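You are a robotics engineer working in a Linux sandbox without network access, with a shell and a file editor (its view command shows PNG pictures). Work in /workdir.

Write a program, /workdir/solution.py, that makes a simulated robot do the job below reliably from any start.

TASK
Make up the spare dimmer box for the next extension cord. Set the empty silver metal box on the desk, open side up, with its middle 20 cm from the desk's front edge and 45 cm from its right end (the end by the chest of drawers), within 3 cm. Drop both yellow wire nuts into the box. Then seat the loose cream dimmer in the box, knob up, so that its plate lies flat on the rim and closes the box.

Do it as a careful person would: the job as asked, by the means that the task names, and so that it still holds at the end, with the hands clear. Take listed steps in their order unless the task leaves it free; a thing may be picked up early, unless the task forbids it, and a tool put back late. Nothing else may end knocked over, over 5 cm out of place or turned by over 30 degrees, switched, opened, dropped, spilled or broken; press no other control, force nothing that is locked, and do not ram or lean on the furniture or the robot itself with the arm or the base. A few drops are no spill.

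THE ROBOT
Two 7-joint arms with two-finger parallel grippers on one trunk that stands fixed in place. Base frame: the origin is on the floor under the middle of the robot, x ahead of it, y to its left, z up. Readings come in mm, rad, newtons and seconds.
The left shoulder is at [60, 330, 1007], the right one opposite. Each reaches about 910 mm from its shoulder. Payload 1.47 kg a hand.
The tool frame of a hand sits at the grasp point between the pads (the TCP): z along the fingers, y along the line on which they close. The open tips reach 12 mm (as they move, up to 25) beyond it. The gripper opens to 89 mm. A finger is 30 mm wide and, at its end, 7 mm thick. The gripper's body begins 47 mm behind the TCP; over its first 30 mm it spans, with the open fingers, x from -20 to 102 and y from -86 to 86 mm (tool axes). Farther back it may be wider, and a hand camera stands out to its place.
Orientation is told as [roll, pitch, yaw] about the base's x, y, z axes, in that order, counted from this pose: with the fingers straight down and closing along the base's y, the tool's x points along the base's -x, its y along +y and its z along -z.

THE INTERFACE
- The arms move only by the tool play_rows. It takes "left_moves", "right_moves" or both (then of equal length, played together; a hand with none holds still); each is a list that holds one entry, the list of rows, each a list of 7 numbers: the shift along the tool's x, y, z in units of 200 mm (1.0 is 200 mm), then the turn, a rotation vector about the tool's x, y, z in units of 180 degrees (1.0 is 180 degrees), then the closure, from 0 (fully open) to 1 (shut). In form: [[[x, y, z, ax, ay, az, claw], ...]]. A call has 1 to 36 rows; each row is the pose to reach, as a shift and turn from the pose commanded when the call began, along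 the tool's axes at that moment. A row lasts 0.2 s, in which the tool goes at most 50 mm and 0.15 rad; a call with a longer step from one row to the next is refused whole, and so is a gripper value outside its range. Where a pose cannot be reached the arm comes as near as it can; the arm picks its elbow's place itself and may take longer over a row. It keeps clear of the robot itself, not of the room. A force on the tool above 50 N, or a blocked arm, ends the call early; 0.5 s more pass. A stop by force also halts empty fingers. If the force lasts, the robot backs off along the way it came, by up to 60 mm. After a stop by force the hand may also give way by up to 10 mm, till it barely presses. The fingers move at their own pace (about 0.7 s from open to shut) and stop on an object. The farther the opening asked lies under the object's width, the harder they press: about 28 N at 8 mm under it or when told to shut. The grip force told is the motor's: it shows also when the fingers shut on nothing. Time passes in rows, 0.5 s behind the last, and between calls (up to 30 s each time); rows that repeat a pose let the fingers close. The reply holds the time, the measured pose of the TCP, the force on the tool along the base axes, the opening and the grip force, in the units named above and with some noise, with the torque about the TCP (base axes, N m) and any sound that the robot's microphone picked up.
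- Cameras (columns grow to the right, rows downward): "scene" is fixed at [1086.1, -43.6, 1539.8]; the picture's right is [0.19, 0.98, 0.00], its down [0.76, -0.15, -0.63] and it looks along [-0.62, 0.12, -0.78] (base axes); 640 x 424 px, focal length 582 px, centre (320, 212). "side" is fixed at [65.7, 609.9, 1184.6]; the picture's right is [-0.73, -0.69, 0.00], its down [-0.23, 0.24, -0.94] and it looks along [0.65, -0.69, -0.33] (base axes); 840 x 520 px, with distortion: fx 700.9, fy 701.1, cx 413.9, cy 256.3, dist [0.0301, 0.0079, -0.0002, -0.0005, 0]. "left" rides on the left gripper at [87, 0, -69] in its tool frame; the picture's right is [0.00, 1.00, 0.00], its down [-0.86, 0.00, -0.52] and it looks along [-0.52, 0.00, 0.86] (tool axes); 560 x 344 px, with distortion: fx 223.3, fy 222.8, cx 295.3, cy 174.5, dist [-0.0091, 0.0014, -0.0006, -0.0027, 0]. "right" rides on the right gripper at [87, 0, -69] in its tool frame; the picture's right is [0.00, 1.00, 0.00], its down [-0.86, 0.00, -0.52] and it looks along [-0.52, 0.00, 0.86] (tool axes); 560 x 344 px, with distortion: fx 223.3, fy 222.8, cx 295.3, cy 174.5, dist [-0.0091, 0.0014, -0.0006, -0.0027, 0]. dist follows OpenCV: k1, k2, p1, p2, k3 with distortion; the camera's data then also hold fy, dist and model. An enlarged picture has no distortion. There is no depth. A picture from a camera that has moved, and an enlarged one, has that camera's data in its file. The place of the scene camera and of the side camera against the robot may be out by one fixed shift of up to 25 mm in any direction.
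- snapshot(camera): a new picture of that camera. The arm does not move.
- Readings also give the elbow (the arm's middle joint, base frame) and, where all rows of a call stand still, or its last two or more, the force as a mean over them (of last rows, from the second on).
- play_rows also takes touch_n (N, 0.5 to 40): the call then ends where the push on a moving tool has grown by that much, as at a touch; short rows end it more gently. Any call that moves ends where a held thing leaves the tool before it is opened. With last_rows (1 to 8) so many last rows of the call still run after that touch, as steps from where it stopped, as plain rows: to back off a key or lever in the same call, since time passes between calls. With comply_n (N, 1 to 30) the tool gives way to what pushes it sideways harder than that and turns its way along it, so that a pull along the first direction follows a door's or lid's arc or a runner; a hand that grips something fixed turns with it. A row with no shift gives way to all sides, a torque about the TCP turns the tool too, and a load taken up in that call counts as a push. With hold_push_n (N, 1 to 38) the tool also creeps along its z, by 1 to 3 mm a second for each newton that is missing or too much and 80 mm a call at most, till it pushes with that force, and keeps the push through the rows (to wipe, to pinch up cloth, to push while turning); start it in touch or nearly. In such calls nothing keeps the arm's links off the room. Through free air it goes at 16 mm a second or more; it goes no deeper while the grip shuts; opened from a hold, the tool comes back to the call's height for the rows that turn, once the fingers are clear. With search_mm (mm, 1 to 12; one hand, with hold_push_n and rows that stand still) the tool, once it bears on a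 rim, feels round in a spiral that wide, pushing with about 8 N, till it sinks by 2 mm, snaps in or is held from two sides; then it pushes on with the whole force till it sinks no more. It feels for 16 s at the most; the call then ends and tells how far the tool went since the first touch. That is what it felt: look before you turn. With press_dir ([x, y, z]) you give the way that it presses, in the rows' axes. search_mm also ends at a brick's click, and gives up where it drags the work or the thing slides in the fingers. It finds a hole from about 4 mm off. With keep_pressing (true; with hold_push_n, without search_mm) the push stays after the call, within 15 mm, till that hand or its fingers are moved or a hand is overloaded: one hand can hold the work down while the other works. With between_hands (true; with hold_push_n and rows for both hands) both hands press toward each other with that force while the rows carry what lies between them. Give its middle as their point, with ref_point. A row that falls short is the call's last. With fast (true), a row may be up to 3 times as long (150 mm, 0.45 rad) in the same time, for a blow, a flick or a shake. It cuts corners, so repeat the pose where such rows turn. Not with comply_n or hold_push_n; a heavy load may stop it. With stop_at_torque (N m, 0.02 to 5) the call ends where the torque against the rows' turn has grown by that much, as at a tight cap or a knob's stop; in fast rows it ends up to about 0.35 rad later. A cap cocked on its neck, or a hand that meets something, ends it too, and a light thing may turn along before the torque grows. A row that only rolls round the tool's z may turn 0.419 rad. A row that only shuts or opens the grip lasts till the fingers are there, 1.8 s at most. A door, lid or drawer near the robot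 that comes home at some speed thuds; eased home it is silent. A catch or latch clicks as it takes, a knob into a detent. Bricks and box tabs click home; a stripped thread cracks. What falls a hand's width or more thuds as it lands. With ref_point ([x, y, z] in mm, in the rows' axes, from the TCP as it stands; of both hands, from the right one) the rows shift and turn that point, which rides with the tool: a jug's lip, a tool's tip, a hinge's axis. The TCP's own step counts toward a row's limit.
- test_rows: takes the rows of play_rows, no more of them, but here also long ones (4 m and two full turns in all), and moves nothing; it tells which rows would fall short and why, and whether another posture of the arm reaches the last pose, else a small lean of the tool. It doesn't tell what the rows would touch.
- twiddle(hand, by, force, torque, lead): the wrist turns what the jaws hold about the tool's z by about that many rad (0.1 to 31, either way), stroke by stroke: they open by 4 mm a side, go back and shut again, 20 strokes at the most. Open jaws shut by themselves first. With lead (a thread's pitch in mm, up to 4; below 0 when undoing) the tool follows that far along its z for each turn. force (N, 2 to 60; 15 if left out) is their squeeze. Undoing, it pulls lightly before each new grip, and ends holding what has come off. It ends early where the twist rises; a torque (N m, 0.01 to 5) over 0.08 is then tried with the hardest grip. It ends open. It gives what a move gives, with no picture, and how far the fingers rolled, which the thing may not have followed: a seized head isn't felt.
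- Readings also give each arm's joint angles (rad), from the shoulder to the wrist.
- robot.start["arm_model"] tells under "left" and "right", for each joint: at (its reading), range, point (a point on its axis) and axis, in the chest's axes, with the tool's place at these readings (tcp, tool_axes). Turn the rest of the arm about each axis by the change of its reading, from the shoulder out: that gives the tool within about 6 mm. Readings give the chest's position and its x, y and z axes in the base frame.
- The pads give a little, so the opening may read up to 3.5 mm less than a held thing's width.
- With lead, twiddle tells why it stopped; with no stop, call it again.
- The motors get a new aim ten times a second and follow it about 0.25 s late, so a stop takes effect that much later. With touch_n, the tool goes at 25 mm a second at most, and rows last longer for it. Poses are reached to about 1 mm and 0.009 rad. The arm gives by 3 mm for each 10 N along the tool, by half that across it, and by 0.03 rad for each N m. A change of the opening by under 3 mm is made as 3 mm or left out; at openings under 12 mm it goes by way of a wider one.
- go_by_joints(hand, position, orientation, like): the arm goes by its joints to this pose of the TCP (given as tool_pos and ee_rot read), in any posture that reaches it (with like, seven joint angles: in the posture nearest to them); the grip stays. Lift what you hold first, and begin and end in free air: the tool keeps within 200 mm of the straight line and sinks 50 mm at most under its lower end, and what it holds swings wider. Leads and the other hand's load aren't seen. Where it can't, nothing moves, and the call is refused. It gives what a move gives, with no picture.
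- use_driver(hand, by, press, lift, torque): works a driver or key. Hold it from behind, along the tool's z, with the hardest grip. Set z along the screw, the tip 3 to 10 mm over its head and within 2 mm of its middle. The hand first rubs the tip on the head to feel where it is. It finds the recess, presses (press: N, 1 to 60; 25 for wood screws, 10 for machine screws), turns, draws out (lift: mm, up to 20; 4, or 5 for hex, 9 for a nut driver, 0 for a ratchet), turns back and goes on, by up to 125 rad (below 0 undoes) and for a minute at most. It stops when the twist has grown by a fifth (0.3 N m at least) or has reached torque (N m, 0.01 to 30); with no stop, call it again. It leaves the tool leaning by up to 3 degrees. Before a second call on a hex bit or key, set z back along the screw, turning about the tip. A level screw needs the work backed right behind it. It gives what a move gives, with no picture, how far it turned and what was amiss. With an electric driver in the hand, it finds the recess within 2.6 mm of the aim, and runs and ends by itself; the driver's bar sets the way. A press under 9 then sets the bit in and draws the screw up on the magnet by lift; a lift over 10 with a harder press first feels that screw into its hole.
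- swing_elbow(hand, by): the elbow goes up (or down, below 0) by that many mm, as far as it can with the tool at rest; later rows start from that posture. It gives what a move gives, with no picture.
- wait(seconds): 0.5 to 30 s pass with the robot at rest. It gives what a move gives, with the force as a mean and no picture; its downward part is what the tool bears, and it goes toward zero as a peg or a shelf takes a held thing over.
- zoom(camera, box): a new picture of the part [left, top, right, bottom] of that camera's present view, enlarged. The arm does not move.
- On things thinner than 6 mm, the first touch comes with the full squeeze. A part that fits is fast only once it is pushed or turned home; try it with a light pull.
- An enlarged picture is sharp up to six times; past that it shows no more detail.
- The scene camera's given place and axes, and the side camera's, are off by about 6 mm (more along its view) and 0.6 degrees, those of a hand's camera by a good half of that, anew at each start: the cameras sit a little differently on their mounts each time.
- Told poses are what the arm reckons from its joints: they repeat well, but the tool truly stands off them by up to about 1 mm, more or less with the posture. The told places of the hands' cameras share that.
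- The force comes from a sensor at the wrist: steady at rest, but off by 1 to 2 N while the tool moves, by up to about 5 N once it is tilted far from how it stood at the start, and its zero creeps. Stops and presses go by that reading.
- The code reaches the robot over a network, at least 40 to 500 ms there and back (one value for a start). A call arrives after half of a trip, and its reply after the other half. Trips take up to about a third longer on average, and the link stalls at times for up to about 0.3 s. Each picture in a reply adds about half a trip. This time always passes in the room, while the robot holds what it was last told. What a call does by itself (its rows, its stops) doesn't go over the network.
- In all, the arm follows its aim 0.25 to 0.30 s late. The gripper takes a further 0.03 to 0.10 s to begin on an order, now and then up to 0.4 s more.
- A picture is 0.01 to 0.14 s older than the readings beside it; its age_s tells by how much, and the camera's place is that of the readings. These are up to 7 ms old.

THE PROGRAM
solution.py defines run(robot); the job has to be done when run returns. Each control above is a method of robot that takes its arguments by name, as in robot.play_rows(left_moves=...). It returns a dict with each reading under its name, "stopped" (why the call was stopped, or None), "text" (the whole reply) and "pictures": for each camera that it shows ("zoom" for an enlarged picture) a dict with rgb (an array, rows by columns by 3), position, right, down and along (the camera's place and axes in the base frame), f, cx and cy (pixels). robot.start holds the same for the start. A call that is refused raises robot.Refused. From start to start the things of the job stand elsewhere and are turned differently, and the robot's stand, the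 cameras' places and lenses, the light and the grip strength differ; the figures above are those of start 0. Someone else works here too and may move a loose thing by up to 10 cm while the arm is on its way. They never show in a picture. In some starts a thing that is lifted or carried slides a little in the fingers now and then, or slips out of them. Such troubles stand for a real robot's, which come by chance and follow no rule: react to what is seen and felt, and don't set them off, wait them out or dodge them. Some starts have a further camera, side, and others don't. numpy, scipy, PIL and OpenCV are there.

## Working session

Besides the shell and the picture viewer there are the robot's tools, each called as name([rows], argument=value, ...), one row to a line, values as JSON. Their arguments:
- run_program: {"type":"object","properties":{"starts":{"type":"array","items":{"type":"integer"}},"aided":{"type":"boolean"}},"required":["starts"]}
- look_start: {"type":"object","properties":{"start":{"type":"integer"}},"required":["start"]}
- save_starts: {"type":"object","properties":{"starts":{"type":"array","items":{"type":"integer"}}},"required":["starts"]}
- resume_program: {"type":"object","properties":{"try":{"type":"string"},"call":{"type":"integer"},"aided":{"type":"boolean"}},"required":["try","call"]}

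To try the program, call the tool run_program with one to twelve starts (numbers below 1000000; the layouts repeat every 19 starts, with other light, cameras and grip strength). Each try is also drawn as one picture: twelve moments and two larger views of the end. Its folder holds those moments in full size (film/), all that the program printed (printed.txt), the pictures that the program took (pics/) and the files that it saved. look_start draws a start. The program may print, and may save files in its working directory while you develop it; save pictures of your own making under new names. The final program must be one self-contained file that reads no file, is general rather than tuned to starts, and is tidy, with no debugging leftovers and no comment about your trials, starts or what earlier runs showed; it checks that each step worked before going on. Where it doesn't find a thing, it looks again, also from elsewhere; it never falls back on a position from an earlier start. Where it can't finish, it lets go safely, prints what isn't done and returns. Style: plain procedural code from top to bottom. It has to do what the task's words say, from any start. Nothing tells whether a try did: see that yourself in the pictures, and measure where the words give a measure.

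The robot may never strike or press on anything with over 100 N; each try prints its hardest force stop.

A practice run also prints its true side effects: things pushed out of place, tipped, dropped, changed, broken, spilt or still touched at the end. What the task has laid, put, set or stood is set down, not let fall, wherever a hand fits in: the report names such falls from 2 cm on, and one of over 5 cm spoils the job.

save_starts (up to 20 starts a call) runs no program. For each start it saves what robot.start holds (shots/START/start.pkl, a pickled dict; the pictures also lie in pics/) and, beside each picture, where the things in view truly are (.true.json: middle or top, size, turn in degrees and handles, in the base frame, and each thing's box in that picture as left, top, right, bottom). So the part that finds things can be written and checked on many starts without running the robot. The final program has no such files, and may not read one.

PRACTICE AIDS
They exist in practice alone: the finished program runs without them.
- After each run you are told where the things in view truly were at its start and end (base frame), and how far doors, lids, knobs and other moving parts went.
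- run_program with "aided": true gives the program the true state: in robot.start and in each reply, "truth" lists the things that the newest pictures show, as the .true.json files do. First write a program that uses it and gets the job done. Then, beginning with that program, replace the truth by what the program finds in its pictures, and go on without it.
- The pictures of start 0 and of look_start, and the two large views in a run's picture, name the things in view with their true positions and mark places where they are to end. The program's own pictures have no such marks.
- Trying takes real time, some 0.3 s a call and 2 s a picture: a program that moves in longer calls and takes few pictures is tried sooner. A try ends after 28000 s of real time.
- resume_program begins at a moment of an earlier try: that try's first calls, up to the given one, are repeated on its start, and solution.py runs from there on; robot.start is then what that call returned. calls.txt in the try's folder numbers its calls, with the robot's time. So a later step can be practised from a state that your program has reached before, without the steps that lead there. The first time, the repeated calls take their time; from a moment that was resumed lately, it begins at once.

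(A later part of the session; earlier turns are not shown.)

```bash
cd /workdir; ls; wc -l dev/core.py; sed -n 1,380p dev/core.py
```

```text
dev
fl.sh
lg.sh
mont.py
pics
runs
shots
solution.py
start0
tr.py
1073 dev/core.py
"""Make up the spare dimmer box: place the box, drop in both wire nuts, seat the dimmer.

Lengths are in mm and angles in rad, in the base frame. A frame is a pair (point, axes):
  desk    at its front right corner, x away from the robot, y along the front edge
  box     in the middle of its rim, x toward the cable clamp
  dimmer  in the middle of its plate's outline, x away from its two leads
Everything is found with the two hand cameras.
"""
from contextlib import suppress
from itertools import combinations, product

import cv2
import numpy as np
from scipy.ndimage import gaussian_filter1d
from scipy.optimize import least_squares
from scipy.spatial.transform import Rotation as Rot
from scipy.stats import siegelslopes

DESK = 760.0
RIM = DESK + 41
BOX = np.array([56.5, 34.0])       # half the length and width of the rim
PLATE = np.array([57.0, 34.5])     # half the length and width of the dimmer's plate
PLATE_ON_DESK = DESK + 23
PLATE_OVER_RIM = 2.0
LEAD_ROOT = np.array([-23.0, 0.0, -16.0])
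GOAL = [196.0, 450.0, RIM - DESK]  # of the rim's middle; the clamp adds length at the far end
WOOD = np.array([1.61, 1.0, 0.57])  # the desk's red, green and blue, to which pictures are balanced
OPEN = 89.0
FINGERS_DOWN = np.diag([1.0, -1.0, -1.0])

# The way that curls the stiff leads into the box, so that the plate doesn't pinch them:
# where their root goes along the box and above its rim, and the plate's tilt in degrees.
# The deeper sweep gathers leads that are bent already.
CURL = [(15, 106, 55), (15, 64, 55), (-45, 64, 55), (-60, 59, 55), (-50, 39, 55)]
SWEEP = [(15, 39, 55), (15, 24, 55), (-40, 24, 55)]
FOLD = [(-40, 23, 50), (-32, 14, 35), (-26, 7, 20), (-23, 4, 0)]

STEPS = ['set the box in its place', 'drop both wire nuts into the box', 'seat the dimmer']


class GiveUp(Exception):
    """The job can't be finished."""


# ---------------------------------------------------------------- Frames

def level(xy, z, yaw=0.0):
    return np.array([xy[0], xy[1], z], float), Rot.from_euler('z', yaw).as_matrix()


def shifted(frame, by):
    return frame[0] + frame[1] @ by, frame[1]


def raised(frame, height):
    return frame[0] + [0, 0, height], frame[1]


def turned(frame, yaw=0.0, tilt=0.0, roll=0.0):
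    return frame[0], frame[1] @ Rot.from_euler('xyz', [roll, -tilt, yaw]).as_matrix()


def nudged(frame, by):
    """The frame after a small shift and turn; the turn is given as mm on a 50 mm lever."""
    return frame[0] + frame[1] @ by[:3], frame[1] @ Rot.from_rotvec(by[3:] / 50).as_matrix()


def riding(frame, thing, target):
    """Where a frame that is fixed to a thing ends when the thing goes to the target."""
    turn = target[1] @ thing[1].T
    return target[0] + turn @ (frame[0] - thing[0]), turn @ frame[1]


def local(frame, points):
    return (points - frame[0]) @ frame[1]


def yaw_of(frame):
    return np.arctan2(frame[1][1, 0], frame[1][0, 0])


def slant(frame):
    return np.arccos(min(1, frame[1][2, 2]))


def levelled(frame, within):
    """The frame made level, if it slants by no more than this."""
    return level(frame[0], frame[0][2], yaw_of(frame)) if slant(frame) <= within else frame


def wrapped(angle):
    return (angle + np.pi) % (2 * np.pi) - np.pi


def apart(a, b):
    return np.hypot(a[0] - b[0], a[1] - b[1])


def grid(frame, xs, ys):
    x, y = np.meshgrid(xs, ys, indexing='ij')
    return frame[0] + np.dstack([x, y]) @ frame[1][:, :2].T


def outside(frame, half, points):
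    """How far the points lie outside a rectangle; negative within it."""
    return (np.abs(local(frame, points)[..., :2]) - half).max(-1)


def on_desk(desk, points, margin=0.0):
    """Which points lie over the part of the desk that the arms can work on."""
    return outside(shifted(desk, [190, 565, 0]), [190, 565], points) < -margin


# ---------------------------------------------------------------- Moving an arm

def tool(arm):
    reply, name = arm['reply'], arm['name']
    axes = Rot.from_euler('xyz', reply[name + '_ee_rot']).as_matrix() @ np.diag([-1.0, 1.0, -1.0])
    return np.array(reply[name + '_tool_pos'], float), axes


def joints(arm):
    return np.array(arm['reply'][arm['name'] + '_joint angles'])


def holding(arm):
    return arm['reply'][arm['name'] + '_opening'] > arm['gap'] + 4


def tool_on(frame, depth):
    """The tool frame that points down the frame's z, with the TCP so far past its point."""
    return shifted((frame[0], frame[1] @ FINGERS_DOWN), [0, 0, depth])


def reachable(arm, frame):
    wrist = shifted(frame, [0, 0, -247])[0]
    return np.linalg.norm(wrist - [60, 330 * arm['side'], 1007]) < 706


def coordinates(arm, frame):
    """A tool frame as point, roll, pitch and yaw, the yaw unwound into the last joint's range."""
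    middle = wrapped(yaw_of(tool(arm)) - arm['side'] * joints(arm)[6])
    roll, pitch, yaw = Rot.from_matrix(frame[1] @ FINGERS_DOWN).as_euler('xyz')
    return np.r_[frame[0], roll, pitch, middle + wrapped(yaw - middle)]


def move(arm, *frames, gap=None, step=40.0, **options):
    """Take the tool through the frames and the fingers to the gap. True if the tool arrived."""
    if gap is not None:
        arm['gap'] = gap
    stops = [coordinates(arm, frame) for frame in (tool(arm), *frames)]
    path = []
    for a, b in zip(stops, stops[1:]):
        d = np.abs(b - a)
        count = max(1, np.linalg.norm(d[:3]) / step, np.hypot(d[3] + d[5], d[4]) / 0.125)
        path.extend(np.linspace(a, b, int(np.ceil(count)) + 1)[1:])
    path.append(stops[-1])
    for part in np.array_split(path, np.ceil(len(path) / 24)):
        point, axes = tool(arm)
        turns = Rot.from_matrix(axes.T @ Rot.from_euler('xyz', part[:, 3:]).as_matrix() @ FINGERS_DOWN)
        closure = np.full(len(part), 1 - arm['gap'] / OPEN)
        rows = np.c_[(part[:, :3] - point) @ axes / 200, turns.as_rotvec() / np.pi, closure]
        arm['reply'] = arm['robot'].play_rows(**{arm['name'] + '_moves': [rows.tolist()]}, **options)
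        missed = np.abs(coordinates(arm, tool(arm)) - part[-1])
        if arm['reply']['stopped'] or missed[:3].max() > 6 or np.abs(wrapped(missed[3:])).max() > 0.06:
            return False
    return True


def unwind(arm):
    """Well above the desk, take the arm's twisting joints back to the middle of their ranges."""
    move(arm, raised(tool(arm), max(0, DESK + 190 - tool(arm)[0][2])))
    robot, reply, name = arm['robot'], arm['reply'], arm['name']
    like = joints(arm) * [0, 0, 0, 1, 0, 0, 1] + [0.3, 0.4, 0, 0, 0, 0.8, 0]
    with suppress(robot.Refused):
        arm['reply'] = robot.go_by_joints(hand=name, position=reply[name + '_tool_pos'],
                                          orientation=reply[name + '_ee_rot'], like=like.tolist())


def reach(arm, frame, gap=None):
    """Take the empty hand to the frame, in a posture that leaves the shoulder free to turn. True if it arrived."""
    arrived = move(arm, frame, gap=gap)
    if abs(joints(arm)[2]) < 0.8:
        return arrived
    unwind(arm)
    return move(arm, frame)


def hover(arm, xy, height, yaw=0.0, tilt=0.4, gap=OPEN):
    """Put the hand's camera straight above a place on the desk."""
    frame = tool_on(turned(level(xy, DESK + height), yaw, tilt), 0)
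    reach(arm, shifted(frame, [-87, 0, 69]), gap)


def park(arm):
    if tool(arm)[0][2] < DESK + 330 or arm['side'] * tool(arm)[0][1] < 270:
        hover(arm, [500, 300 * arm['side']], 460, tilt=0.5)


def arm_for(arms, y):
    """The arm on this side of the desk, with the other one out of its way."""
    arm, other = arms if y > 0 else arms[::-1]
    park(other)
    return arm


def let_go(arm, gap=OPEN):
    move(arm, gap=gap)
    move(arm, raised(tool(arm), 55), step=25)


def set_down(arm, height, gap=OPEN):
    """Lower what the hand holds till it stands, about so far down, and leave it there."""
    if holding(arm):
        move(arm, raised(tool(arm), -height - 4), step=3, touch_n=4)
    let_go(arm, gap)


# ---------------------------------------------------------------- Pictures

def as_view(picture):
    axes = np.c_[picture['right'], picture['down'], picture['along']]
    return {'rgb': picture['rgb'].astype(np.float32), 'f': picture['f'],
            'camera': (np.array(picture['position'], float), axes),
            'centre': np.array([picture['cx'], picture['cy']]) - 0.5}


def corrected(view, mount, gain=1):
    return dict(view, camera=nudged(view['camera'], mount), rgb=view['rgb'] * np.float32(gain))


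def project(view, points):
    seen = local(view['camera'], points)
    return seen[..., :2] / np.maximum(seen[..., 2:], 1) * view['f'] + view['centre']


def unproject(view, pixels, z):
    point, axes = view['camera']
    rays = np.c_[(pixels - view['centre']) / view['f'], np.ones(len(pixels))] @ axes.T
    return point + rays * (z - point[2]) / rays[:, 2:]


def sample(view, points):
    pixels = project(view, points).astype(np.float32)
    return cv2.remap(view['rgb'], pixels[..., 0], pixels[..., 1], cv2.INTER_LINEAR)


def look(arm, point=None, radius=None):
    """A new view from the hand's camera: all of it, or enlarged to the radius round a point."""
    size = np.array(arm['lens']['rgb'].shape[1::-1])
    middle = half = size / 2
    if point is not None:
        lens = dict(arm['lens'], camera=riding(arm['lens']['camera'], arm['lens tool'], tool(arm)))
        half = half * min(1, lens['f'] * radius / local(lens['camera'], point)[2] / half[1])
        middle = np.clip(project(lens, point), half, size - half)
    corners = np.rint(np.r_[middle - half, middle + half]).astype(int).tolist()
    picture = arm['robot'].zoom(camera=arm['name'], box=corners)['pictures']['zoom']
    return corrected(as_view(picture), arm['mount'], arm['gain'])


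def blurred(image, sigma):
    return cv2.GaussianBlur(image, (0, 0), sigma)


def ramp(value, zero, one):
    return np.clip((value - zero) / (one - zero), 0, 1)


def yellowness(rgb):
    r, g, b = np.moveaxis(rgb, -1, 0)
    return (g - 0.45 * r - 0.55 * b) / (g + 20) * (r > g)


def is_wood(rgb):
    return ramp(yellowness(rgb), 0.02, -0.01) * ramp(rgb[..., 0] - rgb[..., 2], 15, 30)


def is_plain_wood(rgb):
    return is_wood(rgb) * (rgb[..., 0] > 1.25 * rgb[..., 1])


def is_steel(rgb):
    r, _, b = np.moveaxis(rgb, -1, 0)
    return ramp(b / (r + 4), 0.62, 0.82)


def is_cream(rgb):
    r, g, b = np.moveaxis(rgb, -1, 0)
    tint = b / (g + 1)
    return ramp(g / (r + 4), 0.72, 0.8) * ramp(g, 50, 90) * ramp(tint, 0.96, 0.88) * ramp(tint, 0.4, 0.55)


def steel_light(rgb):
    return rgb[..., 2]


def cream_light(rgb):
    r, g, b = np.moveaxis(rgb, -1, 0)
    return np.maximum(0, np.minimum(3.3 * (g - b), 4.1 * (g - 0.62 * r)))


# ---------------------------------------------------------------- Cameras and desk

def grain_matches(views, area, span):
    """Spots of wood grain that two views share: (view, view, pixels, pixels, weights)."""
    flats = [sample(view, area) for view in views]
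    woods = [cv2.erode(is_plain_wood(blurred(flat, 2)), np.ones((11, 11))) > 0 for flat in flats]
    lights = [np.log(flat[..., 0] + 10) for flat in flats]
    grains = [blurred(light, 1.2) - blurred(light, 5) for light in lights]
    matches = []
    for i, j in combinations(range(len(views)), 2):
        found = []
        for r, c in product(range(45, area.shape[0] - 45, 25), range(55, area.shape[1] - 55, 35)):
            patch = np.s_[r - 22:r + 23, c - 32:c + 33]
            if np.mean(woods[i][patch] & woods[j][patch]) < 0.97:
                continue
            around = grains[j][r - 22 - span:r + 23 + span, c - 32 - span:c + 33 + span]
            score = cv2.matchTemplate(around, grains[i][patch], cv2.TM_CCOEFF_NORMED)
            u, v = np.unravel_index(score.argmax(), score.shape)
            if score[u, v] < 0.6 or min(u, v) == 0 or max(u, v) == 2 * span:
                continue
            top = score[u - 1:u + 2, v - 1:v + 2].astype(float)
            cross = (top[0, 2] + top[2, 0] - top[0, 0] - top[2, 2]) / 4
            bend = np.array([[top[:, 1] @ [-1, 2, -1], cross], [cross, top[1] @ [-1, 2, -1]]])
            if np.linalg.eigvalsh(bend)[0] > 1e-4:
                du, dv = np.linalg.solve(2 * bend, [top[2, 1] - top[0, 1], top[1, 2] - top[1, 0]])
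                there = area[r, c] + [u + du - span, v + dv - span, 0]
                found.append((area[r, c], there, 8 * np.linalg.cholesky(bend).T))
        if found:
            here, there, weights = map(np.array, zip(*found))
            matches.append((i, j, project(views[i], here), project(views[j], there), weights))
    return matches


def grain_misfit(unknowns, views, matches):
    """Residuals for a correction of the camera's mount, followed by the arm's error in each view."""
    mount, errors = unknowns[:6], unknowns[6:].reshape(-1, 3)
    views = [dict(view, camera=shifted(nudged(view['camera'], mount), error))
             for view, error in zip(views, errors)]
    misfit = [mount / [2, 2, 5, 0.2, 0.2, 0.2], errors.ravel() / 0.7]
    for i, j, here, there, weights in matches:
        between = unproject(views[i], here, DESK) - unproject(views[j], there, DESK)
        height = (views[i]['camera'][0][2] + views[j]['camera'][0][2]) / 2 - DESK
        misfit.append((weights @ between[:, :2, None]).ravel() * 300 / height)
    return np.concatenate(misfit)


def calibrate(arm):
    """Find the camera's colour cast and how it sits on its mount. Returns a view from high up."""
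    y = 50 + 230 * arm['side']
    way = np.sign(coordinates(arm, tool(arm))[5])
    views = []
    for x, yaw, tilt in ((520, 2.6, 0.0), (620, 1.3, 0.3), (560, 0.0, 0.5)):
        hover(arm, [x, y], 270, way * yaw, tilt)
        views.append(look(arm))
    park(arm)
    views.append(look(arm))
    area = grid(level([400, y - 300], DESK), np.arange(400), np.arange(600))
    colours = blurred(sample(views[-1], area[130:300]), 3).reshape(-1, 3) + 1
    glare = colours[:, 2] / colours[:, 0]
    wood = np.median(colours[glare <= np.median(glare)], axis=0)
    arm['gain'] = WOOD * wood[1] / wood
    unknowns = np.zeros(6 + 3 * len(views))
    for span in (18, 5):
        matches = grain_matches([corrected(view, unknowns[:6], arm['gain']) for view in views], area, span)
        unknowns = least_squares(grain_misfit, unknowns, args=(views, matches), loss='soft_l1', f_scale=1.5).x
    arm['mount'] = unknowns[:6]
    return corrected(views[-1], arm['mount'], arm['gain'])


def wood_starts(view, lines):
    """The point on each line, a row of points, at which its first stretch of wood begins."""
    total = np.cumsum(is_wood(blurred(sample(view, lines), 0.8)) > 0.35, axis=1)
    stretch = total[:, 10:] - total[:, :-10] == 10
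    return lines[np.arange(len(lines)), stretch.argmax(1)][stretch.any(1) & ~stretch[:, 0]]


def desk_in(view):
    """The desk's frame, or None if the view doesn't show its front edge and right end."""
    lines = grid(level([0, 0], DESK), np.arange(300, 660, 2), np.arange(-380, 160, 6))
```

```bash
cd /workdir; sed -n 380,740p dev/core.py
```

```text
    lines = grid(level([0, 0], DESK), np.arange(300, 660, 2), np.arange(-380, 160, 6))
    front = wood_starts(view, lines.transpose(1, 0, 2))
    if len(front) < 30:
        return None
    slope, x = siegelslopes(front[:, 0], front[:, 1])
    edge = level([x, 0], DESK, -np.arctan(slope))
    end = local(edge, wood_starts(view, grid(edge, np.arange(10, 130, 4), np.arange(-720, -220, 2))))[:, 1]
    if np.sum(np.abs(local(edge, front)[:, 0]) < 4) < 30 or len(end) < 12:
        return None
    if np.mean(np.abs(end - np.median(end)) < 5) < 0.6:
        return None
    return shifted(edge, [0, np.median(end), 0])


def find_desk(arm, view):
    desk = desk_in(view)
    for xy in ([440, -330], [540, -230], [400, -250]):
        if desk is None:
            hover(arm, xy, 440, tilt=0.5)
            desk = desk_in(look(arm))
    if desk is None:
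        raise GiveUp("the desk's edges were not found")
    return desk


# ---------------------------------------------------------------- Measuring rectangles

def spot(view, desk, colour, half, z, middle, span):
    """The rough frame of a rectangle of this colour and size near the middle, or None."""
    area = grid(level(middle, z), np.arange(-span[0], span[0], 2), np.arange(-span[1], span[1], 2))
    mask = colour(blurred(sample(view, area), 0.7)) * on_desk(desk, area)
    around = grid(level([0, 0], 0), np.arange(-80, 81, 2), np.arange(-80, 81, 2))
    best, frame = 0.42, None
    for yaw in np.radians(np.arange(-90, 90, 3)):
        out = outside(level([0, 0], 0, yaw), half, around)
        within, border = out < 0, (out > 1) & (out < 9)
        score = cv2.filter2D(mask, -1, within / within.sum() - border / border.sum(),
                             borderType=cv2.BORDER_CONSTANT)
        if score.max() > best:
            best, frame = score.max(), level(area.reshape(-1, 3)[score.argmax()], z, yaw)
    return frame


def outline(half, beyond=-np.inf):
    """Points along a rectangle's sides, from x = beyond on, and their outward normals."""
    along = np.linspace(-0.9, 0.9, 25)
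    normals = np.repeat([[1, 0, 0], [-1, 0, 0], [0, 1, 0], [0, -1, 0]], len(along), axis=0)
    points = (normals + normals[:, [1, 0, 2]] * np.tile(along, 4)[:, None]) * [*half, 0]
    return points[points[:, 0] > beyond], normals[points[:, 0] > beyond]


def edge_profiles(view, frame, points, normals, light, offsets, blur):
    """How steeply the light falls outward at these offsets from each point: plain and relative."""
    lines = points[:, None] + normals[:, None] * offsets[:, None]
    strips = [sample(view, frame[0] + (lines + normals[:, None, [1, 0, 2]] * aside) @ frame[1].T)
              for aside in np.linspace(-1.2, 1.2, 5)]
    seen, spacing = light(np.mean(strips, axis=0)), offsets[1] - offsets[0]
    fall = -gaussian_filter1d(seen, blur / spacing, order=1, mode='nearest') / spacing
    return fall, fall / (gaussian_filter1d(seen, blur / spacing, mode='nearest') + 15)


def edge_misfit(nudge, frame, eye, edges, points, normals, stiffness):
    frame = nudged(frame, nudge)
    eye, edges = local(frame, eye), local(frame, edges)
    hits = eye + (edges - eye) * eye[2] / (eye[2] - edges[:, 2:])
    return np.r_[((hits - points) * normals).sum(1), 0.02 * nudge[2], stiffness * nudge[3:5]]


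def fit_edges(view, frame, points, normals, light, widths, may_tilt):
    """Snap an outline to the edges near it. Returns its frame and the share of its worst side that fits."""
    for width in widths:
        offsets = np.arange(-width, width, 0.05)
        fall, contrast = edge_profiles(view, frame, points, normals, light, offsets, 0.2 + 0.05 * width)
        edges = frame[0] + (points + normals * offsets[fall.argmax(1), None]) @ frame[1].T
        best = least_squares(edge_misfit, np.zeros(6), loss='soft_l1', f_scale=0.15, max_nfev=60,
                             args=(frame, view['camera'][0], edges, points, normals, 0.02 if may_tilt else 50))
        frame = nudged(frame, best.x)
    fits = (np.abs(best.fun[:-3]) < 0.6) & (contrast.max(1) > 0.1)
    return frame, min(fits[(normals == side).all(1)].mean() for side in np.unique(normals, axis=0))


def fit_box(view, box, beyond=-np.inf):
    """The box's exact frame, if its rim shows within some mm of the given one."""
    points, normals = outline(BOX, beyond)
    offsets = np.arange(-14, 14, 0.25)
    contrast = edge_profiles(view, box, points, normals, steel_light, offsets, 0.6)[1]
    contrast = cv2.dilate(np.clip(contrast, 0, 0.2), np.ones((1, 5)))
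    steps = np.arange(-6, 6.1, 0.75)
    nudges = np.array([[x, y, 0, 0, 0, 0.8 * turn] for x, y, turn in product(steps, repeat=3)])
    outward = nudges @ np.c_[normals, np.cross(points, normals) / 50].T
    support = contrast[np.arange(len(points)), np.searchsorted(offsets, outward)].sum(1)
    exact, share = fit_edges(view, nudged(box, nudges[support.argmax()]), points, normals, steel_light, [1.5], False)
    return exact if share > 0.35 and abs(exact[0][2] - box[0][2]) < 8 else None


def fit_askew_box(view, box):
    """The exact frame of a box that stands askew on something small, or None."""
    fits = [fit_edges(view, turned(raised(box, 10), 0, *lean), *outline(BOX), steel_light, [9, 5, 2.5, 1.5], True)
            for lean in product((0, 0.28, -0.28), repeat=2)]
    box, share = max(fits, key=lambda fit: fit[1])
    return levelled(box, within=0.06) if share > 0.55 and -5 < box[0][2] - RIM < 24 else None


def fit_plate(view, dimmer, may_tilt=True):
    """The dimmer's exact frame, if its plate shows within a centimetre of the given one."""
    fits = [fit_edges(view, dimmer, *outline(PLATE), cream_light, widths, may_tilt)
            for widths in ([12, 8, 4, 1.5], [3, 1.5])]
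    dimmer, share = max(fits, key=lambda fit: fit[1])
    return dimmer if share > (0.55 if may_tilt else 0.25) else None


def knob_shows(view, dimmer):
    """Whether the cream knob is in the outline's middle, not the box's floor or the dimmer's dark back."""
    red, _, blue = sample(view, grid(dimmer, np.arange(-20, 21), np.arange(-18, 19))).T + 1
    return np.percentile(blue / red, 35) < 0.79 and np.percentile(red, 25) > 0.52 * np.percentile(red, 90)


def plate_by_corners(view, desk, place):
    """The rough frame of a plate near the place, at any slant, if its four corners show."""
    area = grid(level(place, PLATE_ON_DESK), np.arange(-150, 150), np.arange(-180, 180))
    rgb = blurred(sample(view, area), 0.8)
    mask = ((is_cream(rgb) - is_steel(rgb) > 0.2) & on_desk(desk, area, 2)).astype(np.uint8)
    mask = cv2.morphologyEx(mask, cv2.MORPH_OPEN, np.ones((3, 3)))
    model = np.array([[1, 1, 0], [1, -1, 0], [-1, -1, 0], [-1, 1, 0]]) * [*PLATE, 0]
    for contour in cv2.findContours(mask, cv2.RETR_EXTERNAL, cv2.CHAIN_APPROX_SIMPLE)[0]:
        hull = cv2.approxPolyDP(cv2.convexHull(contour), 0.7, True)[:, 0]
        if cv2.contourArea(contour) < 2500 or len(hull) < 4:
            continue
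        corners = max(np.array(list(combinations(hull, 4))), key=cv2.contourArea)
        rays = (project(view, area[corners[:, 1], corners[:, 0]]) - view['centre']) / view['f']
        for first in (0, 1):
            _, turn, shift, misfit = cv2.solvePnPGeneric(np.roll(model, first, 0), rays, np.eye(3), None)
            point, axes = nudged(view['camera'], np.r_[shift[0], 50 * turn[0]].ravel())
            if misfit.item() < 0.009 and axes[2, 2] > 0.4 and DESK < point[2] < RIM + 40:
                return point, axes
    return None


def clamp_in(view, box):
    """How much the clamp's strap stands out beyond the box's +x end, and where it is."""
    area = grid(level(box[0], DESK + 35, yaw_of(box)), np.arange(56, 84, 0.5), np.arange(-26, 26, 0.5))
    strap = np.zeros((21, 73), bool)
    strap[:13, 6:-6] = True
    shape = (strap / strap.sum() - ~strap / (~strap).sum()).astype(np.float32)
    rgb = sample(view, area)
    score = cv2.matchTemplate(steel_light(rgb) * is_steel(rgb), shape, cv2.TM_CCORR)
    i, j = np.unravel_index(score.argmax(), score.shape)
    return score[i, j], area[i + 6, j + 36]


def lead_contrast(view, dimmer):
    """How clearly two thin dark leads run out from the plate's -x end."""
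    area = grid(shifted(dimmer, [0, 0, -20]), -np.arange(66, 118, 0.5), np.arange(-45, 45, 0.5))
    light = blurred(np.log(sample(view, area)[..., 0] + 8), 1.2)
    dark = np.clip(np.minimum(np.roll(light, 6, 1), np.roll(light, -6, 1)) - light, -0.3, 0.6)
    rows = np.arange(len(dark))
    lines = np.rint([first + slope * rows for first in range(6, 40) for slope in np.arange(-0.1, 0.21, 0.02)])
    return sum(dark[rows, 90 + side * lines.astype(int)].mean(1).max() for side in (-1, 1))


def away_from_leads(dimmer, view):
    """The dimmer's frame the right way round. Curled leads don't show, but it was set down with them nearest."""
    return max(dimmer, turned(dimmer, np.pi),
               key=lambda way: (max(lead_contrast(view, way), 0.15), np.cos(yaw_of(way))))


# ---------------------------------------------------------------- Seeing wire nuts

def yellow_blobs(view, threshold):
    """The yellow things that the view shows whole: (frame along their length, width, length)."""
    mask = (yellowness(blurred(view['rgb'], 0.9)) > threshold).astype(np.uint8)
    _, labels, stats, _ = cv2.connectedComponentsWithStats(mask)
    cut = {0, *labels[0], *labels[-1], *labels[:, 0], *labels[:, -1]}
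    blobs = []
    for label in np.flatnonzero(stats[:, cv2.CC_STAT_AREA] >= 8):
        if label not in cut:
            points = unproject(view, np.argwhere(labels == label)[:, ::-1], DESK + 8)
            spread, ways = np.linalg.eigh(np.cov(points[:, :2].T))
            frame = level(points.mean(0), DESK + 8, np.arctan2(ways[1, 1], ways[0, 1]))
            blobs.append((frame, *4 * np.sqrt(np.abs(spread))))
    return blobs


def nut_near(view, place, radius):
    """The nut nearest to the place in a close view, as (frame, whether it lies), or None."""
    nuts = [(frame, length > 1.5 * width) for frame, width, length in yellow_blobs(view, 0.115)
            if 6.5 < width < 17 and length < 34 and apart(frame[0], place) < radius]
    return min(nuts, key=lambda nut: apart(nut[0][0], place), default=None)


def nuts_in_box(view, box):
    area = grid(raised(box, -30), np.arange(-53, 53, 0.5), np.arange(-31, 31, 0.5))
    mask = (yellowness(blurred(sample(view, area), 1.2)) > 0.06).astype(np.uint8)
    cores = cv2.erode(mask, cv2.getStructuringElement(cv2.MORPH_ELLIPSE, (9, 9)))
    areas = cv2.connectedComponentsWithStats(cores)[2][1:, cv2.CC_STAT_AREA] / 4
    return int(np.sum((areas > 4) & (areas < 300)) + np.sum((areas > 105) & (areas < 300)))


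# ---------------------------------------------------------------- Finding things

def surveys(arms, desk, side):
    """Views of the desk from one high place after another, beginning on this side."""
    for depth, height in ((70, 460), (140, 340)):
        for y in side * np.array([280, -280, 60, -60, 460, -460]):
            arm = arm_for(arms, y)
            hover(arm, [desk[0][0] + depth, y], height, tilt=0.5)
            yield look(arm)


def inspect_box(arm, desk, place):
    """Measure the box from straight above. Returns (arm, box, view), or None if it isn't there."""
    for _ in range(3):
        hover(arm, place, 210)
        view = look(arm, level(place, RIM)[0], 92)
        box = spot(view, desk, is_steel, BOX, RIM, place, (130, 150))
        if box is None:
            return None
        if apart(box[0], place) < 12:
            box = fit_box(view, box) or fit_askew_box(view, box)
            return box and (arm, max(box, turned(box, np.pi), key=lambda way: clamp_in(view, way)[0]), view)
        place = box[0]
    return None


def find_box(arms, desk, arm, place):
    found = None if place is None else inspect_box(arm, desk, place)
    if found:
        return found
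    for view in surveys(arms, desk, arm['side']):
        box = spot(view, desk, is_steel, BOX, RIM, view['camera'][0], (330, 400))
        found = box and inspect_box(arm_for(arms, box[0][1]), desk, box[0])
        if found:
            return found
    raise GiveUp('no metal box was found standing open side up')


def inspect_nut(arm, place):
    """Measure a nut from straight above. Returns (arm, nut, whether it lies, view), or None."""
    for _ in range(3):
        hover(arm, place, 200, gap=32)
        view = look(arm, place, 60)
        found = nut_near(view, place, 50)
        if found is None:
            return None
        if apart(found[0][0], place) < 15:
            return arm, *found, view
        place = found[0][0]
    return None


def find_loose_nut(arms, desk, side, box):
    for view in surveys(arms, desk, side):
        places = [frame[0] for frame, width, length in yellow_blobs(view, 0.115)
                  if 5 < width < 22 and length < 45 and on_desk(desk, frame[0], -8)
                  and outside(box, BOX, frame[0]) > 2]
        for place in sorted(places, key=lambda place: apart(place, view['camera'][0])):
            found = inspect_nut(arm_for(arms, place[1]), place)
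            if found and outside(box, BOX, found[1][0]) > 2:
                return found
    return None


def inspect_dimmer(arm, desk, place):
    """Measure the dimmer's plate from straight above. Returns (dimmer, view), or None."""
    for _ in range(3):
        hover(arm, place, 230)
        view = look(arm, place, 135)
        flat = spot(view, desk, is_cream, PLATE, place[2], place, (150, 180))
        rough = plate_by_corners(view, desk, place) or flat
        if rough is None:
            return None
        if apart(rough[0], place) < 20:
            dimmer = fit_plate(view, rough) or fit_plate(view, flat or rough) or rough
            dimmer = fit_plate(view, levelled(dimmer, within=0.06), may_tilt=False)
            return (dimmer, view) if dimmer and knob_shows(view, dimmer) else None
        place = rough[0]
    return None


def without_box(view, box):
    corners = [grid(raised(box, height), *np.outer(BOX, [-1, 1])) for height in (0, DESK - RIM)]
    hull = cv2.convexHull(project(view, np.reshape(corners, (8, 3))).astype(np.int32))
    return dict(view, rgb=cv2.fillConvexPoly(view['rgb'].copy(), hull, (0, 0, 0)))


def find_dimmer(arms, desk, box):
    for view in surveys(arms, desk, -1):
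        dimmer = spot(without_box(view, box), desk, is_cream, PLATE, PLATE_ON_DESK, view['camera'][0], (330, 450))
        if dimmer:
            arm = arm_for(arms, dimmer[0][1])
            found = inspect_dimmer(arm, desk, dimmer[0])
            if found:
                return arm, away_from_leads(*found)
    raise GiveUp('no loose dimmer was found lying knob up')


# ---------------------------------------------------------------- Gripping and carrying

def approach(arm, thing, depth, leans):
    """Open the hand above the thing in the first (yaw, tilt, roll) within reach. Returns that grip or None."""
    grips = [tool_on(turned(thing, *lean), depth) for lean in leans]
    for grip in [grip for grip in grips if reachable(arm, raised(grip, 55))][:3]:
        if reach(arm, raised(grip, 55), OPEN):
            return grip
    return None


def close_on(arm, grip, widest=70.7):
    """Go down round the box or the plate and squeeze it. True if it is held."""
    move(arm, grip, gap=82, step=5, touch_n=5)
    if np.linalg.norm(tool(arm)[0] - grip[0]) < 7:
        move(arm, gap=55)
        if 63 < arm['reply'][arm['name'] + '_opening'] < widest:
            return True
    let_go(arm)
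    return False


def bring(arm, *frames, step=22.0):
    """Move with a thing in the hand. True if it got there."""
    return move(arm, *frames, step=step) and holding(arm)


def carry(arm, end, lift):
    """Lift what the hand holds and set it down with the tool at the end frame."""
    above = raised(end, lift)
    bring(arm, raised(tool(arm), max(0, above[0][2] - tool(arm)[0][2])), above)
    set_down(arm, tool(arm)[0][2] - end[0][2])


# ---------------------------------------------------------------- The box

def in_place(box, goal):
    return apart(box[0], goal[0]) < 10 and abs(wrapped(yaw_of(box) - yaw_of(goal))) < 0.12


def move_box(arm, box, goal):
    """One go at carrying the box to its place. Returns where to look for it next."""
    leans = [(0, tilt, roll) for roll in (0, 0.15, -0.15) for tilt in (0.22, 0.35, 0.1, 0, -0.12)]
    grip = approach(arm, box, 10, leans + [(0, 0.5, 0), (0, 0.65, 0)])
    now = grip and fit_box(look(arm), box)
    if now and close_on(arm, riding(grip, box, now), widest=76):
        carry(arm, riding(grip, box, goal), 32)
        return tool(arm)[0]
    return box[0]


# ---------------------------------------------------------------- The wire nuts

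def fingertips_on(frame, tilt):
    return tool_on(turned(frame, 0, tilt), -25.5)


def nut_grip(arm, desk, box, nut, lying, view):
    """The grip on a nut that is within reach and leaves the fingers most room."""
    near = grid(level(nut[0], PLATE_ON_DESK), np.arange(-48, 49, 3), np.arange(-48, 49, 3))
    plate = cv2.erode(is_cream(sample(view, near)), np.ones((3, 3))) > 0.5
    taken = (plate & on_desk(desk, near, 6)) | (outside(shifted(box, [8, 0, 0]), BOX + [8, 0], near) < 0)
    for other, width, _ in yellow_blobs(view, 0.115):
        if width > 5 and apart(other[0], nut[0]) > 8:
            taken |= outside(other, [3, 3], near) < 0
```

```bash
cd /workdir; sed -n 740,1075p dev/core.py; cat dev/hooks.py
```

```text
            taken |= outside(other, [3, 3], near) < 0
    yaws = [yaw_of(nut), wrapped(yaw_of(nut) + np.pi)] if lying else np.linspace(-2.4, 2.4, 17)
    tilts = (0.03, 0.25, 0.4) if lying else (0.25, 0.4, 0.55)
    choices = []
    for yaw, aside, tilt in product(yaws, (0, 8, -8), tilts):
        height = 15 * np.sin(tilt) + (-2 if lying else 3.5)
        tips = shifted(level(nut[0], DESK + height, yaw), [aside, 0, 0])
        room = outside(shifted(tips, [-5, 0, 0]), [21, 32], near[taken]).min(initial=5)
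        grip = fingertips_on(tips, tilt)
        cost = abs(yaw) + abs(aside) / 4 + 8 * tilt - room + 100 * (not reachable(arm, raised(grip, 45)))
        choices.append((cost, grip))
    return min(choices, key=lambda choice: choice[0])[1]


def pick_nut(arm, nut, lying, grip):
    """True once the fingers hold the nut."""
    if not reach(arm, raised(grip, 45)) or nut_near(look(arm, nut[0], 40), nut[0], 6) is None:
        return False
    move(arm, raised(grip, 8), step=5, touch_n=4)
    move(arm, grip, step=2, touch_n=3)
    if tool(arm)[0][2] < grip[0][2] + 5:
        if arm['reply']['stopped']:
            move(arm, raised(tool(arm), 1))
        move(arm, gap=0)
        if holding(arm):
            return True
    let_go(arm, 32)
    return False


def free_place_in(box, view):
    """A place for a nut in the box that is clear of the other nut and of the dimmer's body."""
    others = [frame[0] for frame, width, _ in yellow_blobs(view, 0.06)
              if 6 < width < 20 and outside(box, BOX, frame[0]) < 0]
    places = [shifted(box, [30, y, -28]) for y in (9.5, -9.5)]
    return max(places, key=lambda place: min([apart(place[0], other) for other in others], default=0))


def drop_nut(arm, box, place):
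    """Carry the nut into the box and let it go just above the floor; put it back if the box has gone."""
    start = tool(arm)
    arrived = bring(arm, raised(start, 45), fingertips_on(shifted(box, [-5, 0, 21]), 0.45), step=28)
    if not holding(arm):
        return
    now = arrived and fit_box(look(arm), box, beyond=5)
    if not now:
        move(arm, raised(start, 45), step=28)
        set_down(arm, 45, 32)
        return
    release = fingertips_on(riding(place, box, now), 0.45)
    above = shifted(release, [0, 0, -52])
    move(arm, above)
    move(arm, release, step=5, touch_n=4)
    move(arm, gap=15)
    move(arm, above, step=20)


def both_nuts_show(arm, box):
    """Look into the box from its sides too, in case a tab hides a nut."""
    for aside in ([0, 25, 0], [0, -25, 0], [-30, 0, 0], [30, 0, 0]):
        hover(arm, shifted(box, aside)[0], 190)
        if nuts_in_box(look(arm, box[0], 80), box) >= 2:
            return True
    return False


# ---------------------------------------------------------------- The dimmer

def pick_dimmer(arm, dimmer, grip):
    """Grip the plate across its width. Returns where it was just then, or None if it isn't held."""
    now = fit_plate(look(arm), dimmer, may_tilt=False)
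    return now if now and close_on(arm, riding(grip, dimmer, now)) else None


def bring_nearer(arm, dimmer):
    """Shift and turn a dimmer that the hand can't take the right way round where it lies."""
    leans = [(yaw, tilt, roll) for roll in (0, 0.15, -0.15) for yaw in (np.pi, 0) for tilt in (0.22, 0.35, 0)]
    grip = approach(arm, dimmer, -10, leans)
    if grip is None:
        raise GiveUp('the dimmer is out of reach')
    if pick_dimmer(arm, dimmer, grip):
        shoulder = np.array([60, 330 * arm['side'], 0])
        place = shoulder + (dimmer[0] - shoulder) * min(1, 630 / apart(dimmer[0], shoulder))
        carry(arm, riding(grip, dimmer, level(place, PLATE_ON_DESK, 0.75 * yaw_of(dimmer))), 35)


def tuck_frames(box, way):
    return [shifted(turned(shifted(box, [x, 0, z]), 0, np.radians(tilt)), -LEAD_ROOT) for x, z, tilt in way]


def held_plate(arm, hold):
    """Measure the plate in the hand, where it may have slid. A hold is (tool frame, dimmer frame)."""
    view = look(arm)
    expected = riding(hold[1], hold[0], tool(arm))
    return tool(arm), fit_plate(view, expected) or expected


def slide_home(arm, hold, box):
    """Slide the plate to and fro under a light push till its screws sink into the holes of the box's tabs."""
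    height = local(box, hold[1][0])[2]
    for way, aside in ((1, 0), (-1, 0.8), (1, -0.8)):
        ends = [riding(*hold, shifted(box, [x * way, aside, height])) for x in (-2, 2)]
        move(arm, *ends, step=0.4, hold_push_n=3)
        if tool(arm)[0][2] < hold[0][0][2] - 1.3:
            return


def lower_onto_rim(arm, hold, box):
    """Lower the plate onto the box and slide it home.

    A finger that lands on the rim is tried a little aside. If it still does,
    the fingers open, go down round both plate and box and squeeze them into line.
    """
    for aside in (0, 0.7, -0.7, 1.4, -1.4, None):
        hold = held_plate(arm, hold)
        height = local(box, hold[1][0])[2]
        if not holding(arm):
            break
        if height < PLATE_OVER_RIM + 4.5:
            slide_home(arm, hold, box)
            break
        if aside is None:
            move(arm, gap=82)
            close_on(arm, riding(*hold, raised(box, PLATE_OVER_RIM)))
        else:
            move(arm, riding(*hold, shifted(box, [-2, aside, min(height + 3, 20)])), step=5, touch_n=6)
            move(arm, riding(*hold, shifted(box, [-2, aside, 0])), step=1.5, touch_n=4)
    let_go(arm)


def carry_over(arm, hold, box):
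    """Bring the dimmer over the box from its near end. Returns where the box is now, or None on a mishap."""
    side = np.clip(local(box, hold[1][0])[1], -80, 80)
    stops = [-118, side, 24], [-118, 0, 24], [-96, 0, 36], [-35, 0, 36]
    way = [raised(hold[0], 42)] + [riding(*hold, shifted(box, stop)) for stop in stops]
    if not bring(arm, *way):
        return None
    now = fit_box(look(arm), box, beyond=30)
    if now is None:
        bring(arm, *way[::-1])
    return now


def put_dimmer_in(arm, hold, box, way):
    """Curl the leads into the box and set the plate on its rim. True if it got that far."""
    box = carry_over(arm, hold, box)
    if box and bring(arm, riding(*hold, raised(box, 36))):
        hold = held_plate(arm, hold)
        above, *tuck = [riding(*hold, frame) for frame in tuck_frames(box, way)]
        if bring(arm, above, step=12) and bring(arm, *tuck, step=12):
            lower_onto_rim(arm, hold, box)
            return True
    set_down(arm, 120)
    return False


def leads_stick_out(view, bare, box):
    """Whether something thin and dark lies round the box that the view of the bare box doesn't show."""
    area = grid(raised(box, -25), np.arange(-92, 64, 0.5), np.arange(-60, 60, 0.5))
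    before, after = (blurred(sample(one, area), 1.5) for one in (bare, view))
    ring = outside(box, BOX * 1.2, area) > 4
    lights = np.log(after[..., 0] + 8), np.log((after[..., 0] + 8) / (before[..., 0] + 8))
    darks = [cv2.morphologyEx(light, cv2.MORPH_BLACKHAT, np.ones((13, 13))) > 0.3 for light in lights]
    return np.sum(darks[0] & darks[1] & ring) / 4 > 8


def press_home(arm, dimmer, box):
    """Slide a plate that lies on the box into its seat, with a fingertip on either side of the knob."""
    press = fingertips_on(shifted(dimmer, [12, 0, 0]), 0.22)
    move(arm, raised(press, 45), gap=50)
    move(arm, press, step=3, touch_n=3)
    if tool(arm)[0][2] < press[0][2] + 9:
        slide_home(arm, (tool(arm), dimmer), box)
    move(arm, raised(tool(arm), 40), step=20)


def square_up(arm, box):
    """Squeeze plate and box between the fingers near either end, so that their sides come into line."""
    for x in (34, -34):
        grip = tool_on(turned(shifted(box, [x, 0, 0]), 0, 0.22), -8)
        if move(arm, raised(grip, 55), gap=OPEN) and close_on(arm, grip):
            let_go(arm)


def settle_dimmer(arm, box, bare, last_go):
    """Check the plate from above and put it right where it is a little off. True once it closes the box."""
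    for allowed_gap, remedy in ((1.1, 'press'), (1.1, 'square'), (1.3, 'press'), (3, None)):
        hover(arm, box[0], 210)
        view = look(arm, box[0], 92)
        dimmer = fit_plate(view, raised(box, PLATE_OVER_RIM))
        pinched = leads_stick_out(view, bare, box)
        if dimmer is None or not knob_shows(view, dimmer) or (pinched and not last_go):
            return False
        now = box[0] + clamp_in(view, box)[1] - clamp_in(bare, box)[1], box[1]
        corners = local(raised(now, PLATE_OVER_RIM), grid(dimmer, *np.outer(PLATE, [-1, 1])))
        off, gaps = np.abs(np.abs(corners[..., :2]) - PLATE), corners[..., 2]
        if off.max() < 2.5 and gaps.mean() < allowed_gap and gaps.max() < allowed_gap + 2:
            if pinched:
                raise GiveUp('a bent lead stays caught under the plate')
            return True
        if remedy == 'press':
            press_home(arm, levelled(dimmer, within=np.pi), now)
        elif remedy == 'square':
            square_up(arm, now)
    return False


def lift_off(arm, dimmer, box, place):
    """Take the dimmer off the box, drawing its leads out, and set it down at the place."""
    grip = approach(arm, dimmer, -10, [(0, tilt, 0) for tilt in (0.22, 0.35, 0.5, 0.65, 0.9)])
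    if grip and pick_dimmer(arm, dimmer, grip):
        way = [riding(grip, dimmer, frame) for frame in tuck_frames(box, CURL[::-1])]
        if bring(arm, raised(tool(arm), 20), *way, riding(grip, dimmer, shifted(box, [-35, 0, 45])), step=12):
            carry(arm, riding(grip, dimmer, place), 45)
        else:
            set_down(arm, 120)


def tip_back(arm, dimmer, place):
    """Pinch the upper edge of a dimmer on its side and set it down at the place, tilted so that it rolls flat."""
    up = np.sign(dimmer[1][2, 1])
    edge = turned(shifted(dimmer, [0, up * (PLATE[1] - 9), -1]), roll=-up * np.pi / 2)
    grip = fingertips_on(edge, 0.3)
    if move(arm, shifted(grip, [0, 0, -50]), gap=24) and move(arm, grip, step=4, touch_n=4):
        move(arm, gap=0)
        end = riding(grip, dimmer, turned(raised(place, 7), roll=0.68 * up))
        if move(arm, raised(grip, 45), raised(end, grip[0][2] + 45 - end[0][2]), raised(end, 10), step=22):
            move(arm, raised(end, -4), step=3, touch_n=4)
    move(arm, gap=32)
    move(arm, shifted(tool(arm), [0, 0, -70]), step=8)


def lies_flat(dimmer):
    return dimmer[0][2] < PLATE_ON_DESK + 8 and slant(dimmer) < 0.2


def lay_flat(arm, desk, box, place):
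    """If the dimmer near the place is on the box, leans on it or has tipped over, lay it flat beside the box."""
    beside = level(shifted(box, [-30, 160 * arm['side'], 0])[0], PLATE_ON_DESK)
    for _ in range(3):
        found = inspect_dimmer(arm, desk, level(place, RIM)[0])
        if found is None or lies_flat(found[0]):
            return
        dimmer = max(found[0], turned(found[0], np.pi), key=lambda way: way[1][:, 0] @ box[1][:, 0])
        if abs(dimmer[1][2, 1]) > 0.6:
            tip_back(arm, dimmer, beside)
        else:
            lift_off(arm, dimmer, box, beside)
        place = tool(arm)[0]


def seat_dimmer(arms, desk, box, earlier_goes):
    """One go at seating the dimmer. Returns the arm that was used and whether the box is closed."""
    arm, dimmer = find_dimmer(arms, desk, box)
    if not lies_flat(dimmer):
        lay_flat(arm, desk, box, dimmer[0])
        return arm, False
    found = inspect_box(arm, desk, box[0])
    if found is None:
        return arm, False
    _, box, bare = found
    grip = approach(arm, dimmer, -7, [(0, 0.22, 0), (0, 0.35, 0)])
    if grip is None:
        bring_nearer(arm, dimmer)
        return arm, False
    dimmer = pick_dimmer(arm, dimmer, grip)
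    if dimmer is None:
        return arm, False
    on_rim = put_dimmer_in(arm, (tool(arm), dimmer), box, CURL + (SWEEP if earlier_goes else []) + FOLD)
    place = tool(arm)[0]
    if on_rim and settle_dimmer(arm, box, bare, last_go=earlier_goes > 5):
        return arm, True
    lay_flat(arm, desk, box, place)
    return arm, False


# ---------------------------------------------------------------- The job

def make_up_box(arms, todo):
    """Look into the box, do the first step that isn't done, and so on. Keeps the to-do list up to date."""
    left, right = arms
    desk = find_desk(right, calibrate(right))
    calibrate(left)
    goal = shifted(desk, GOAL)
    arm, place, nuts_picked, dimmer_goes = left, None, 0, 0
    for _ in range(24):
        arm, box, view = find_box(arms, desk, arm, place)
        place = box[0]
        if not in_place(box, goal):
            todo[:] = STEPS
            place = move_box(arm, box, goal)
            continue
        if min(nuts_picked, nuts_in_box(view, box)) < 2:
            todo[:] = STEPS[1:]
            found = find_loose_nut(arms, desk, arm['side'], box)
            if found:
                arm, nut, lying, nut_view = found
                if pick_nut(arm, nut, lying, nut_grip(arm, desk, box, nut, lying, nut_view)):
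                    nuts_picked += 1
                    drop_nut(arm, box, free_place_in(box, view))
                continue
            if not both_nuts_show(arm_for(arms, place[1]), box):
                raise GiveUp('a wire nut is missing')
        todo[:] = STEPS[2:]
        arm, closed = seat_dimmer(arms, desk, box, dimmer_goes)
        dimmer_goes += 1
        if closed:
            todo.clear()
            return
    raise GiveUp('too many attempts failed')


def withdraw(arm):
    """Set down whatever the hand still holds and take it clear of the desk."""
    if holding(arm) or tool(arm)[0][2] < DESK + 90:
        set_down(arm, tool(arm)[0][2] - DESK - 25, min(OPEN, arm['gap'] + 32))
    park(arm)


def run(robot):
    arms = []
    for name, side in (('left', 1), ('right', -1)):
        arm = {'robot': robot, 'name': name, 'side': side, 'reply': robot.start, 'gap': OPEN,
               'mount': np.zeros(6), 'gain': 1, 'lens': as_view(robot.start['pictures'][name])}
        arm['lens tool'] = tool(arm)
        arms.append(arm)
    todo = list(STEPS)
    try:
        make_up_box(arms, todo)
        print('Done: the box is in its place, with both wire nuts in it and the dimmer seated.')
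    except (GiveUp, robot.Refused) as reason:
        print(f"Stopped, as {reason}. Not done: {'; '.join(todo)}.")
    for arm in arms:
        withdraw(arm)

# ======================= dev hooks
import pickle as _pk, functools as _ft, sys as _sys, time as _time, traceback as _tb
np.set_printoptions(suppress=True, linewidth=220, precision=2)
_OUT = open('log.txt', 'w'); _LOG = []; _ARMS = {}
def _pr(*a): print(*a, file=_OUT, flush=True)
def _f(x):
    if isinstance(x, tuple) and len(x) == 2 and isinstance(x[1], np.ndarray) and x[1].shape == (3, 3):
        return f"<{x[0].round(1)} {np.degrees(Rot.from_matrix(x[1]).as_euler('xyz')).round(1)}>"
    if isinstance(x, dict): return x.get('name', 'view')
    if isinstance(x, (tuple, list)): return '(' + ', '.join(map(_f, x)) + ')'
    if isinstance(x, (float, np.floating)): return f'{x:.2f}'
    return str(x)
def _wrap(name):
    f = globals()[name]
    def g(*a, **k):
        r = f(*a, **k); _pr('  =', name, _f(r)); return r
    globals()[name] = g
for _n in 'desk_in spot fit_edges clamp_in lead_contrast nut_near nuts_in_box close_on pick_nut leads_stick_out settle_dimmer plate_by_corners knob_shows lift_off tip_back lay_flat bring_nearer both_nuts_show in_place'.split(): _wrap(_n)
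_move, _look, _run = move, look, run
def move(arm, *fr, **k):
    ok = _move(arm, *fr, **k); r = arm['reply']; h = arm['name']; _ARMS[h] = arm
    ex = [(x[:25], str(r[x])[:160]) for x in r if x not in arm['robot'].start and 'mean' not in x and 'allow' not in x and 'stopped' not in x]
    _pr(_sys._getframe(1).f_code.co_name, h[0], 'OK' if ok else 'NOT', 't', r['t'], coordinates(arm, tool(arm)), 'e', (tool(arm)[0] - fr[-1][0]).round(1) if fr else '', 'F', r[h + '_force'], r[h + '_ft_torque'] if r['stopped'] else '', 'o', r[h + '_opening'], (r['stopped'] or '')[-70:], ex or '', 'Q', np.round(r[h + '_joint angles'], 1).tolist(), 'E', [int(x) for x in r[h + '_elbow']])
    return ok
def look(arm, *a):
    v = _look(arm, *a); tag = _sys._getframe(1).f_code.co_name; T = _Z[0].get('truth') or []
    _LOG.append(dict(tag=tag, hand=arm['name'], pic=_Z[0]['pictures']['zoom'], mount=arm['mount'], gain=arm['gain'], truth=T, tool=tool(arm)))
    _pr(' LOOK', len(_LOG) - 1, tag, [(t['name'][:3], [int(c) for c in t['centre']], int(t['yaw']), t['tilt']) for t in T if t['name'] in ('galvanized metal box', 'cream dimmer', 'yellow wire nut')])
    return v
_Z = [None]
class _Proxy:
    def __init__(s, r): s._r = r
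    def __getattr__(s, n): return getattr(s._r, n)
    def zoom(s, **k):
        _Z[0] = s._r.zoom(**k); return _Z[0]
def run(robot):
    try:
        _run(_Proxy(robot))
    except Exception:
        _pr(_tb.format_exc()); raise
    finally:
        _pr('MOUNT', [(h, a['mount']) for h, a in _ARMS.items()], 'cpu', _time.process_time())
        _pk.dump(_LOG, open('log.pkl', 'wb'))
```

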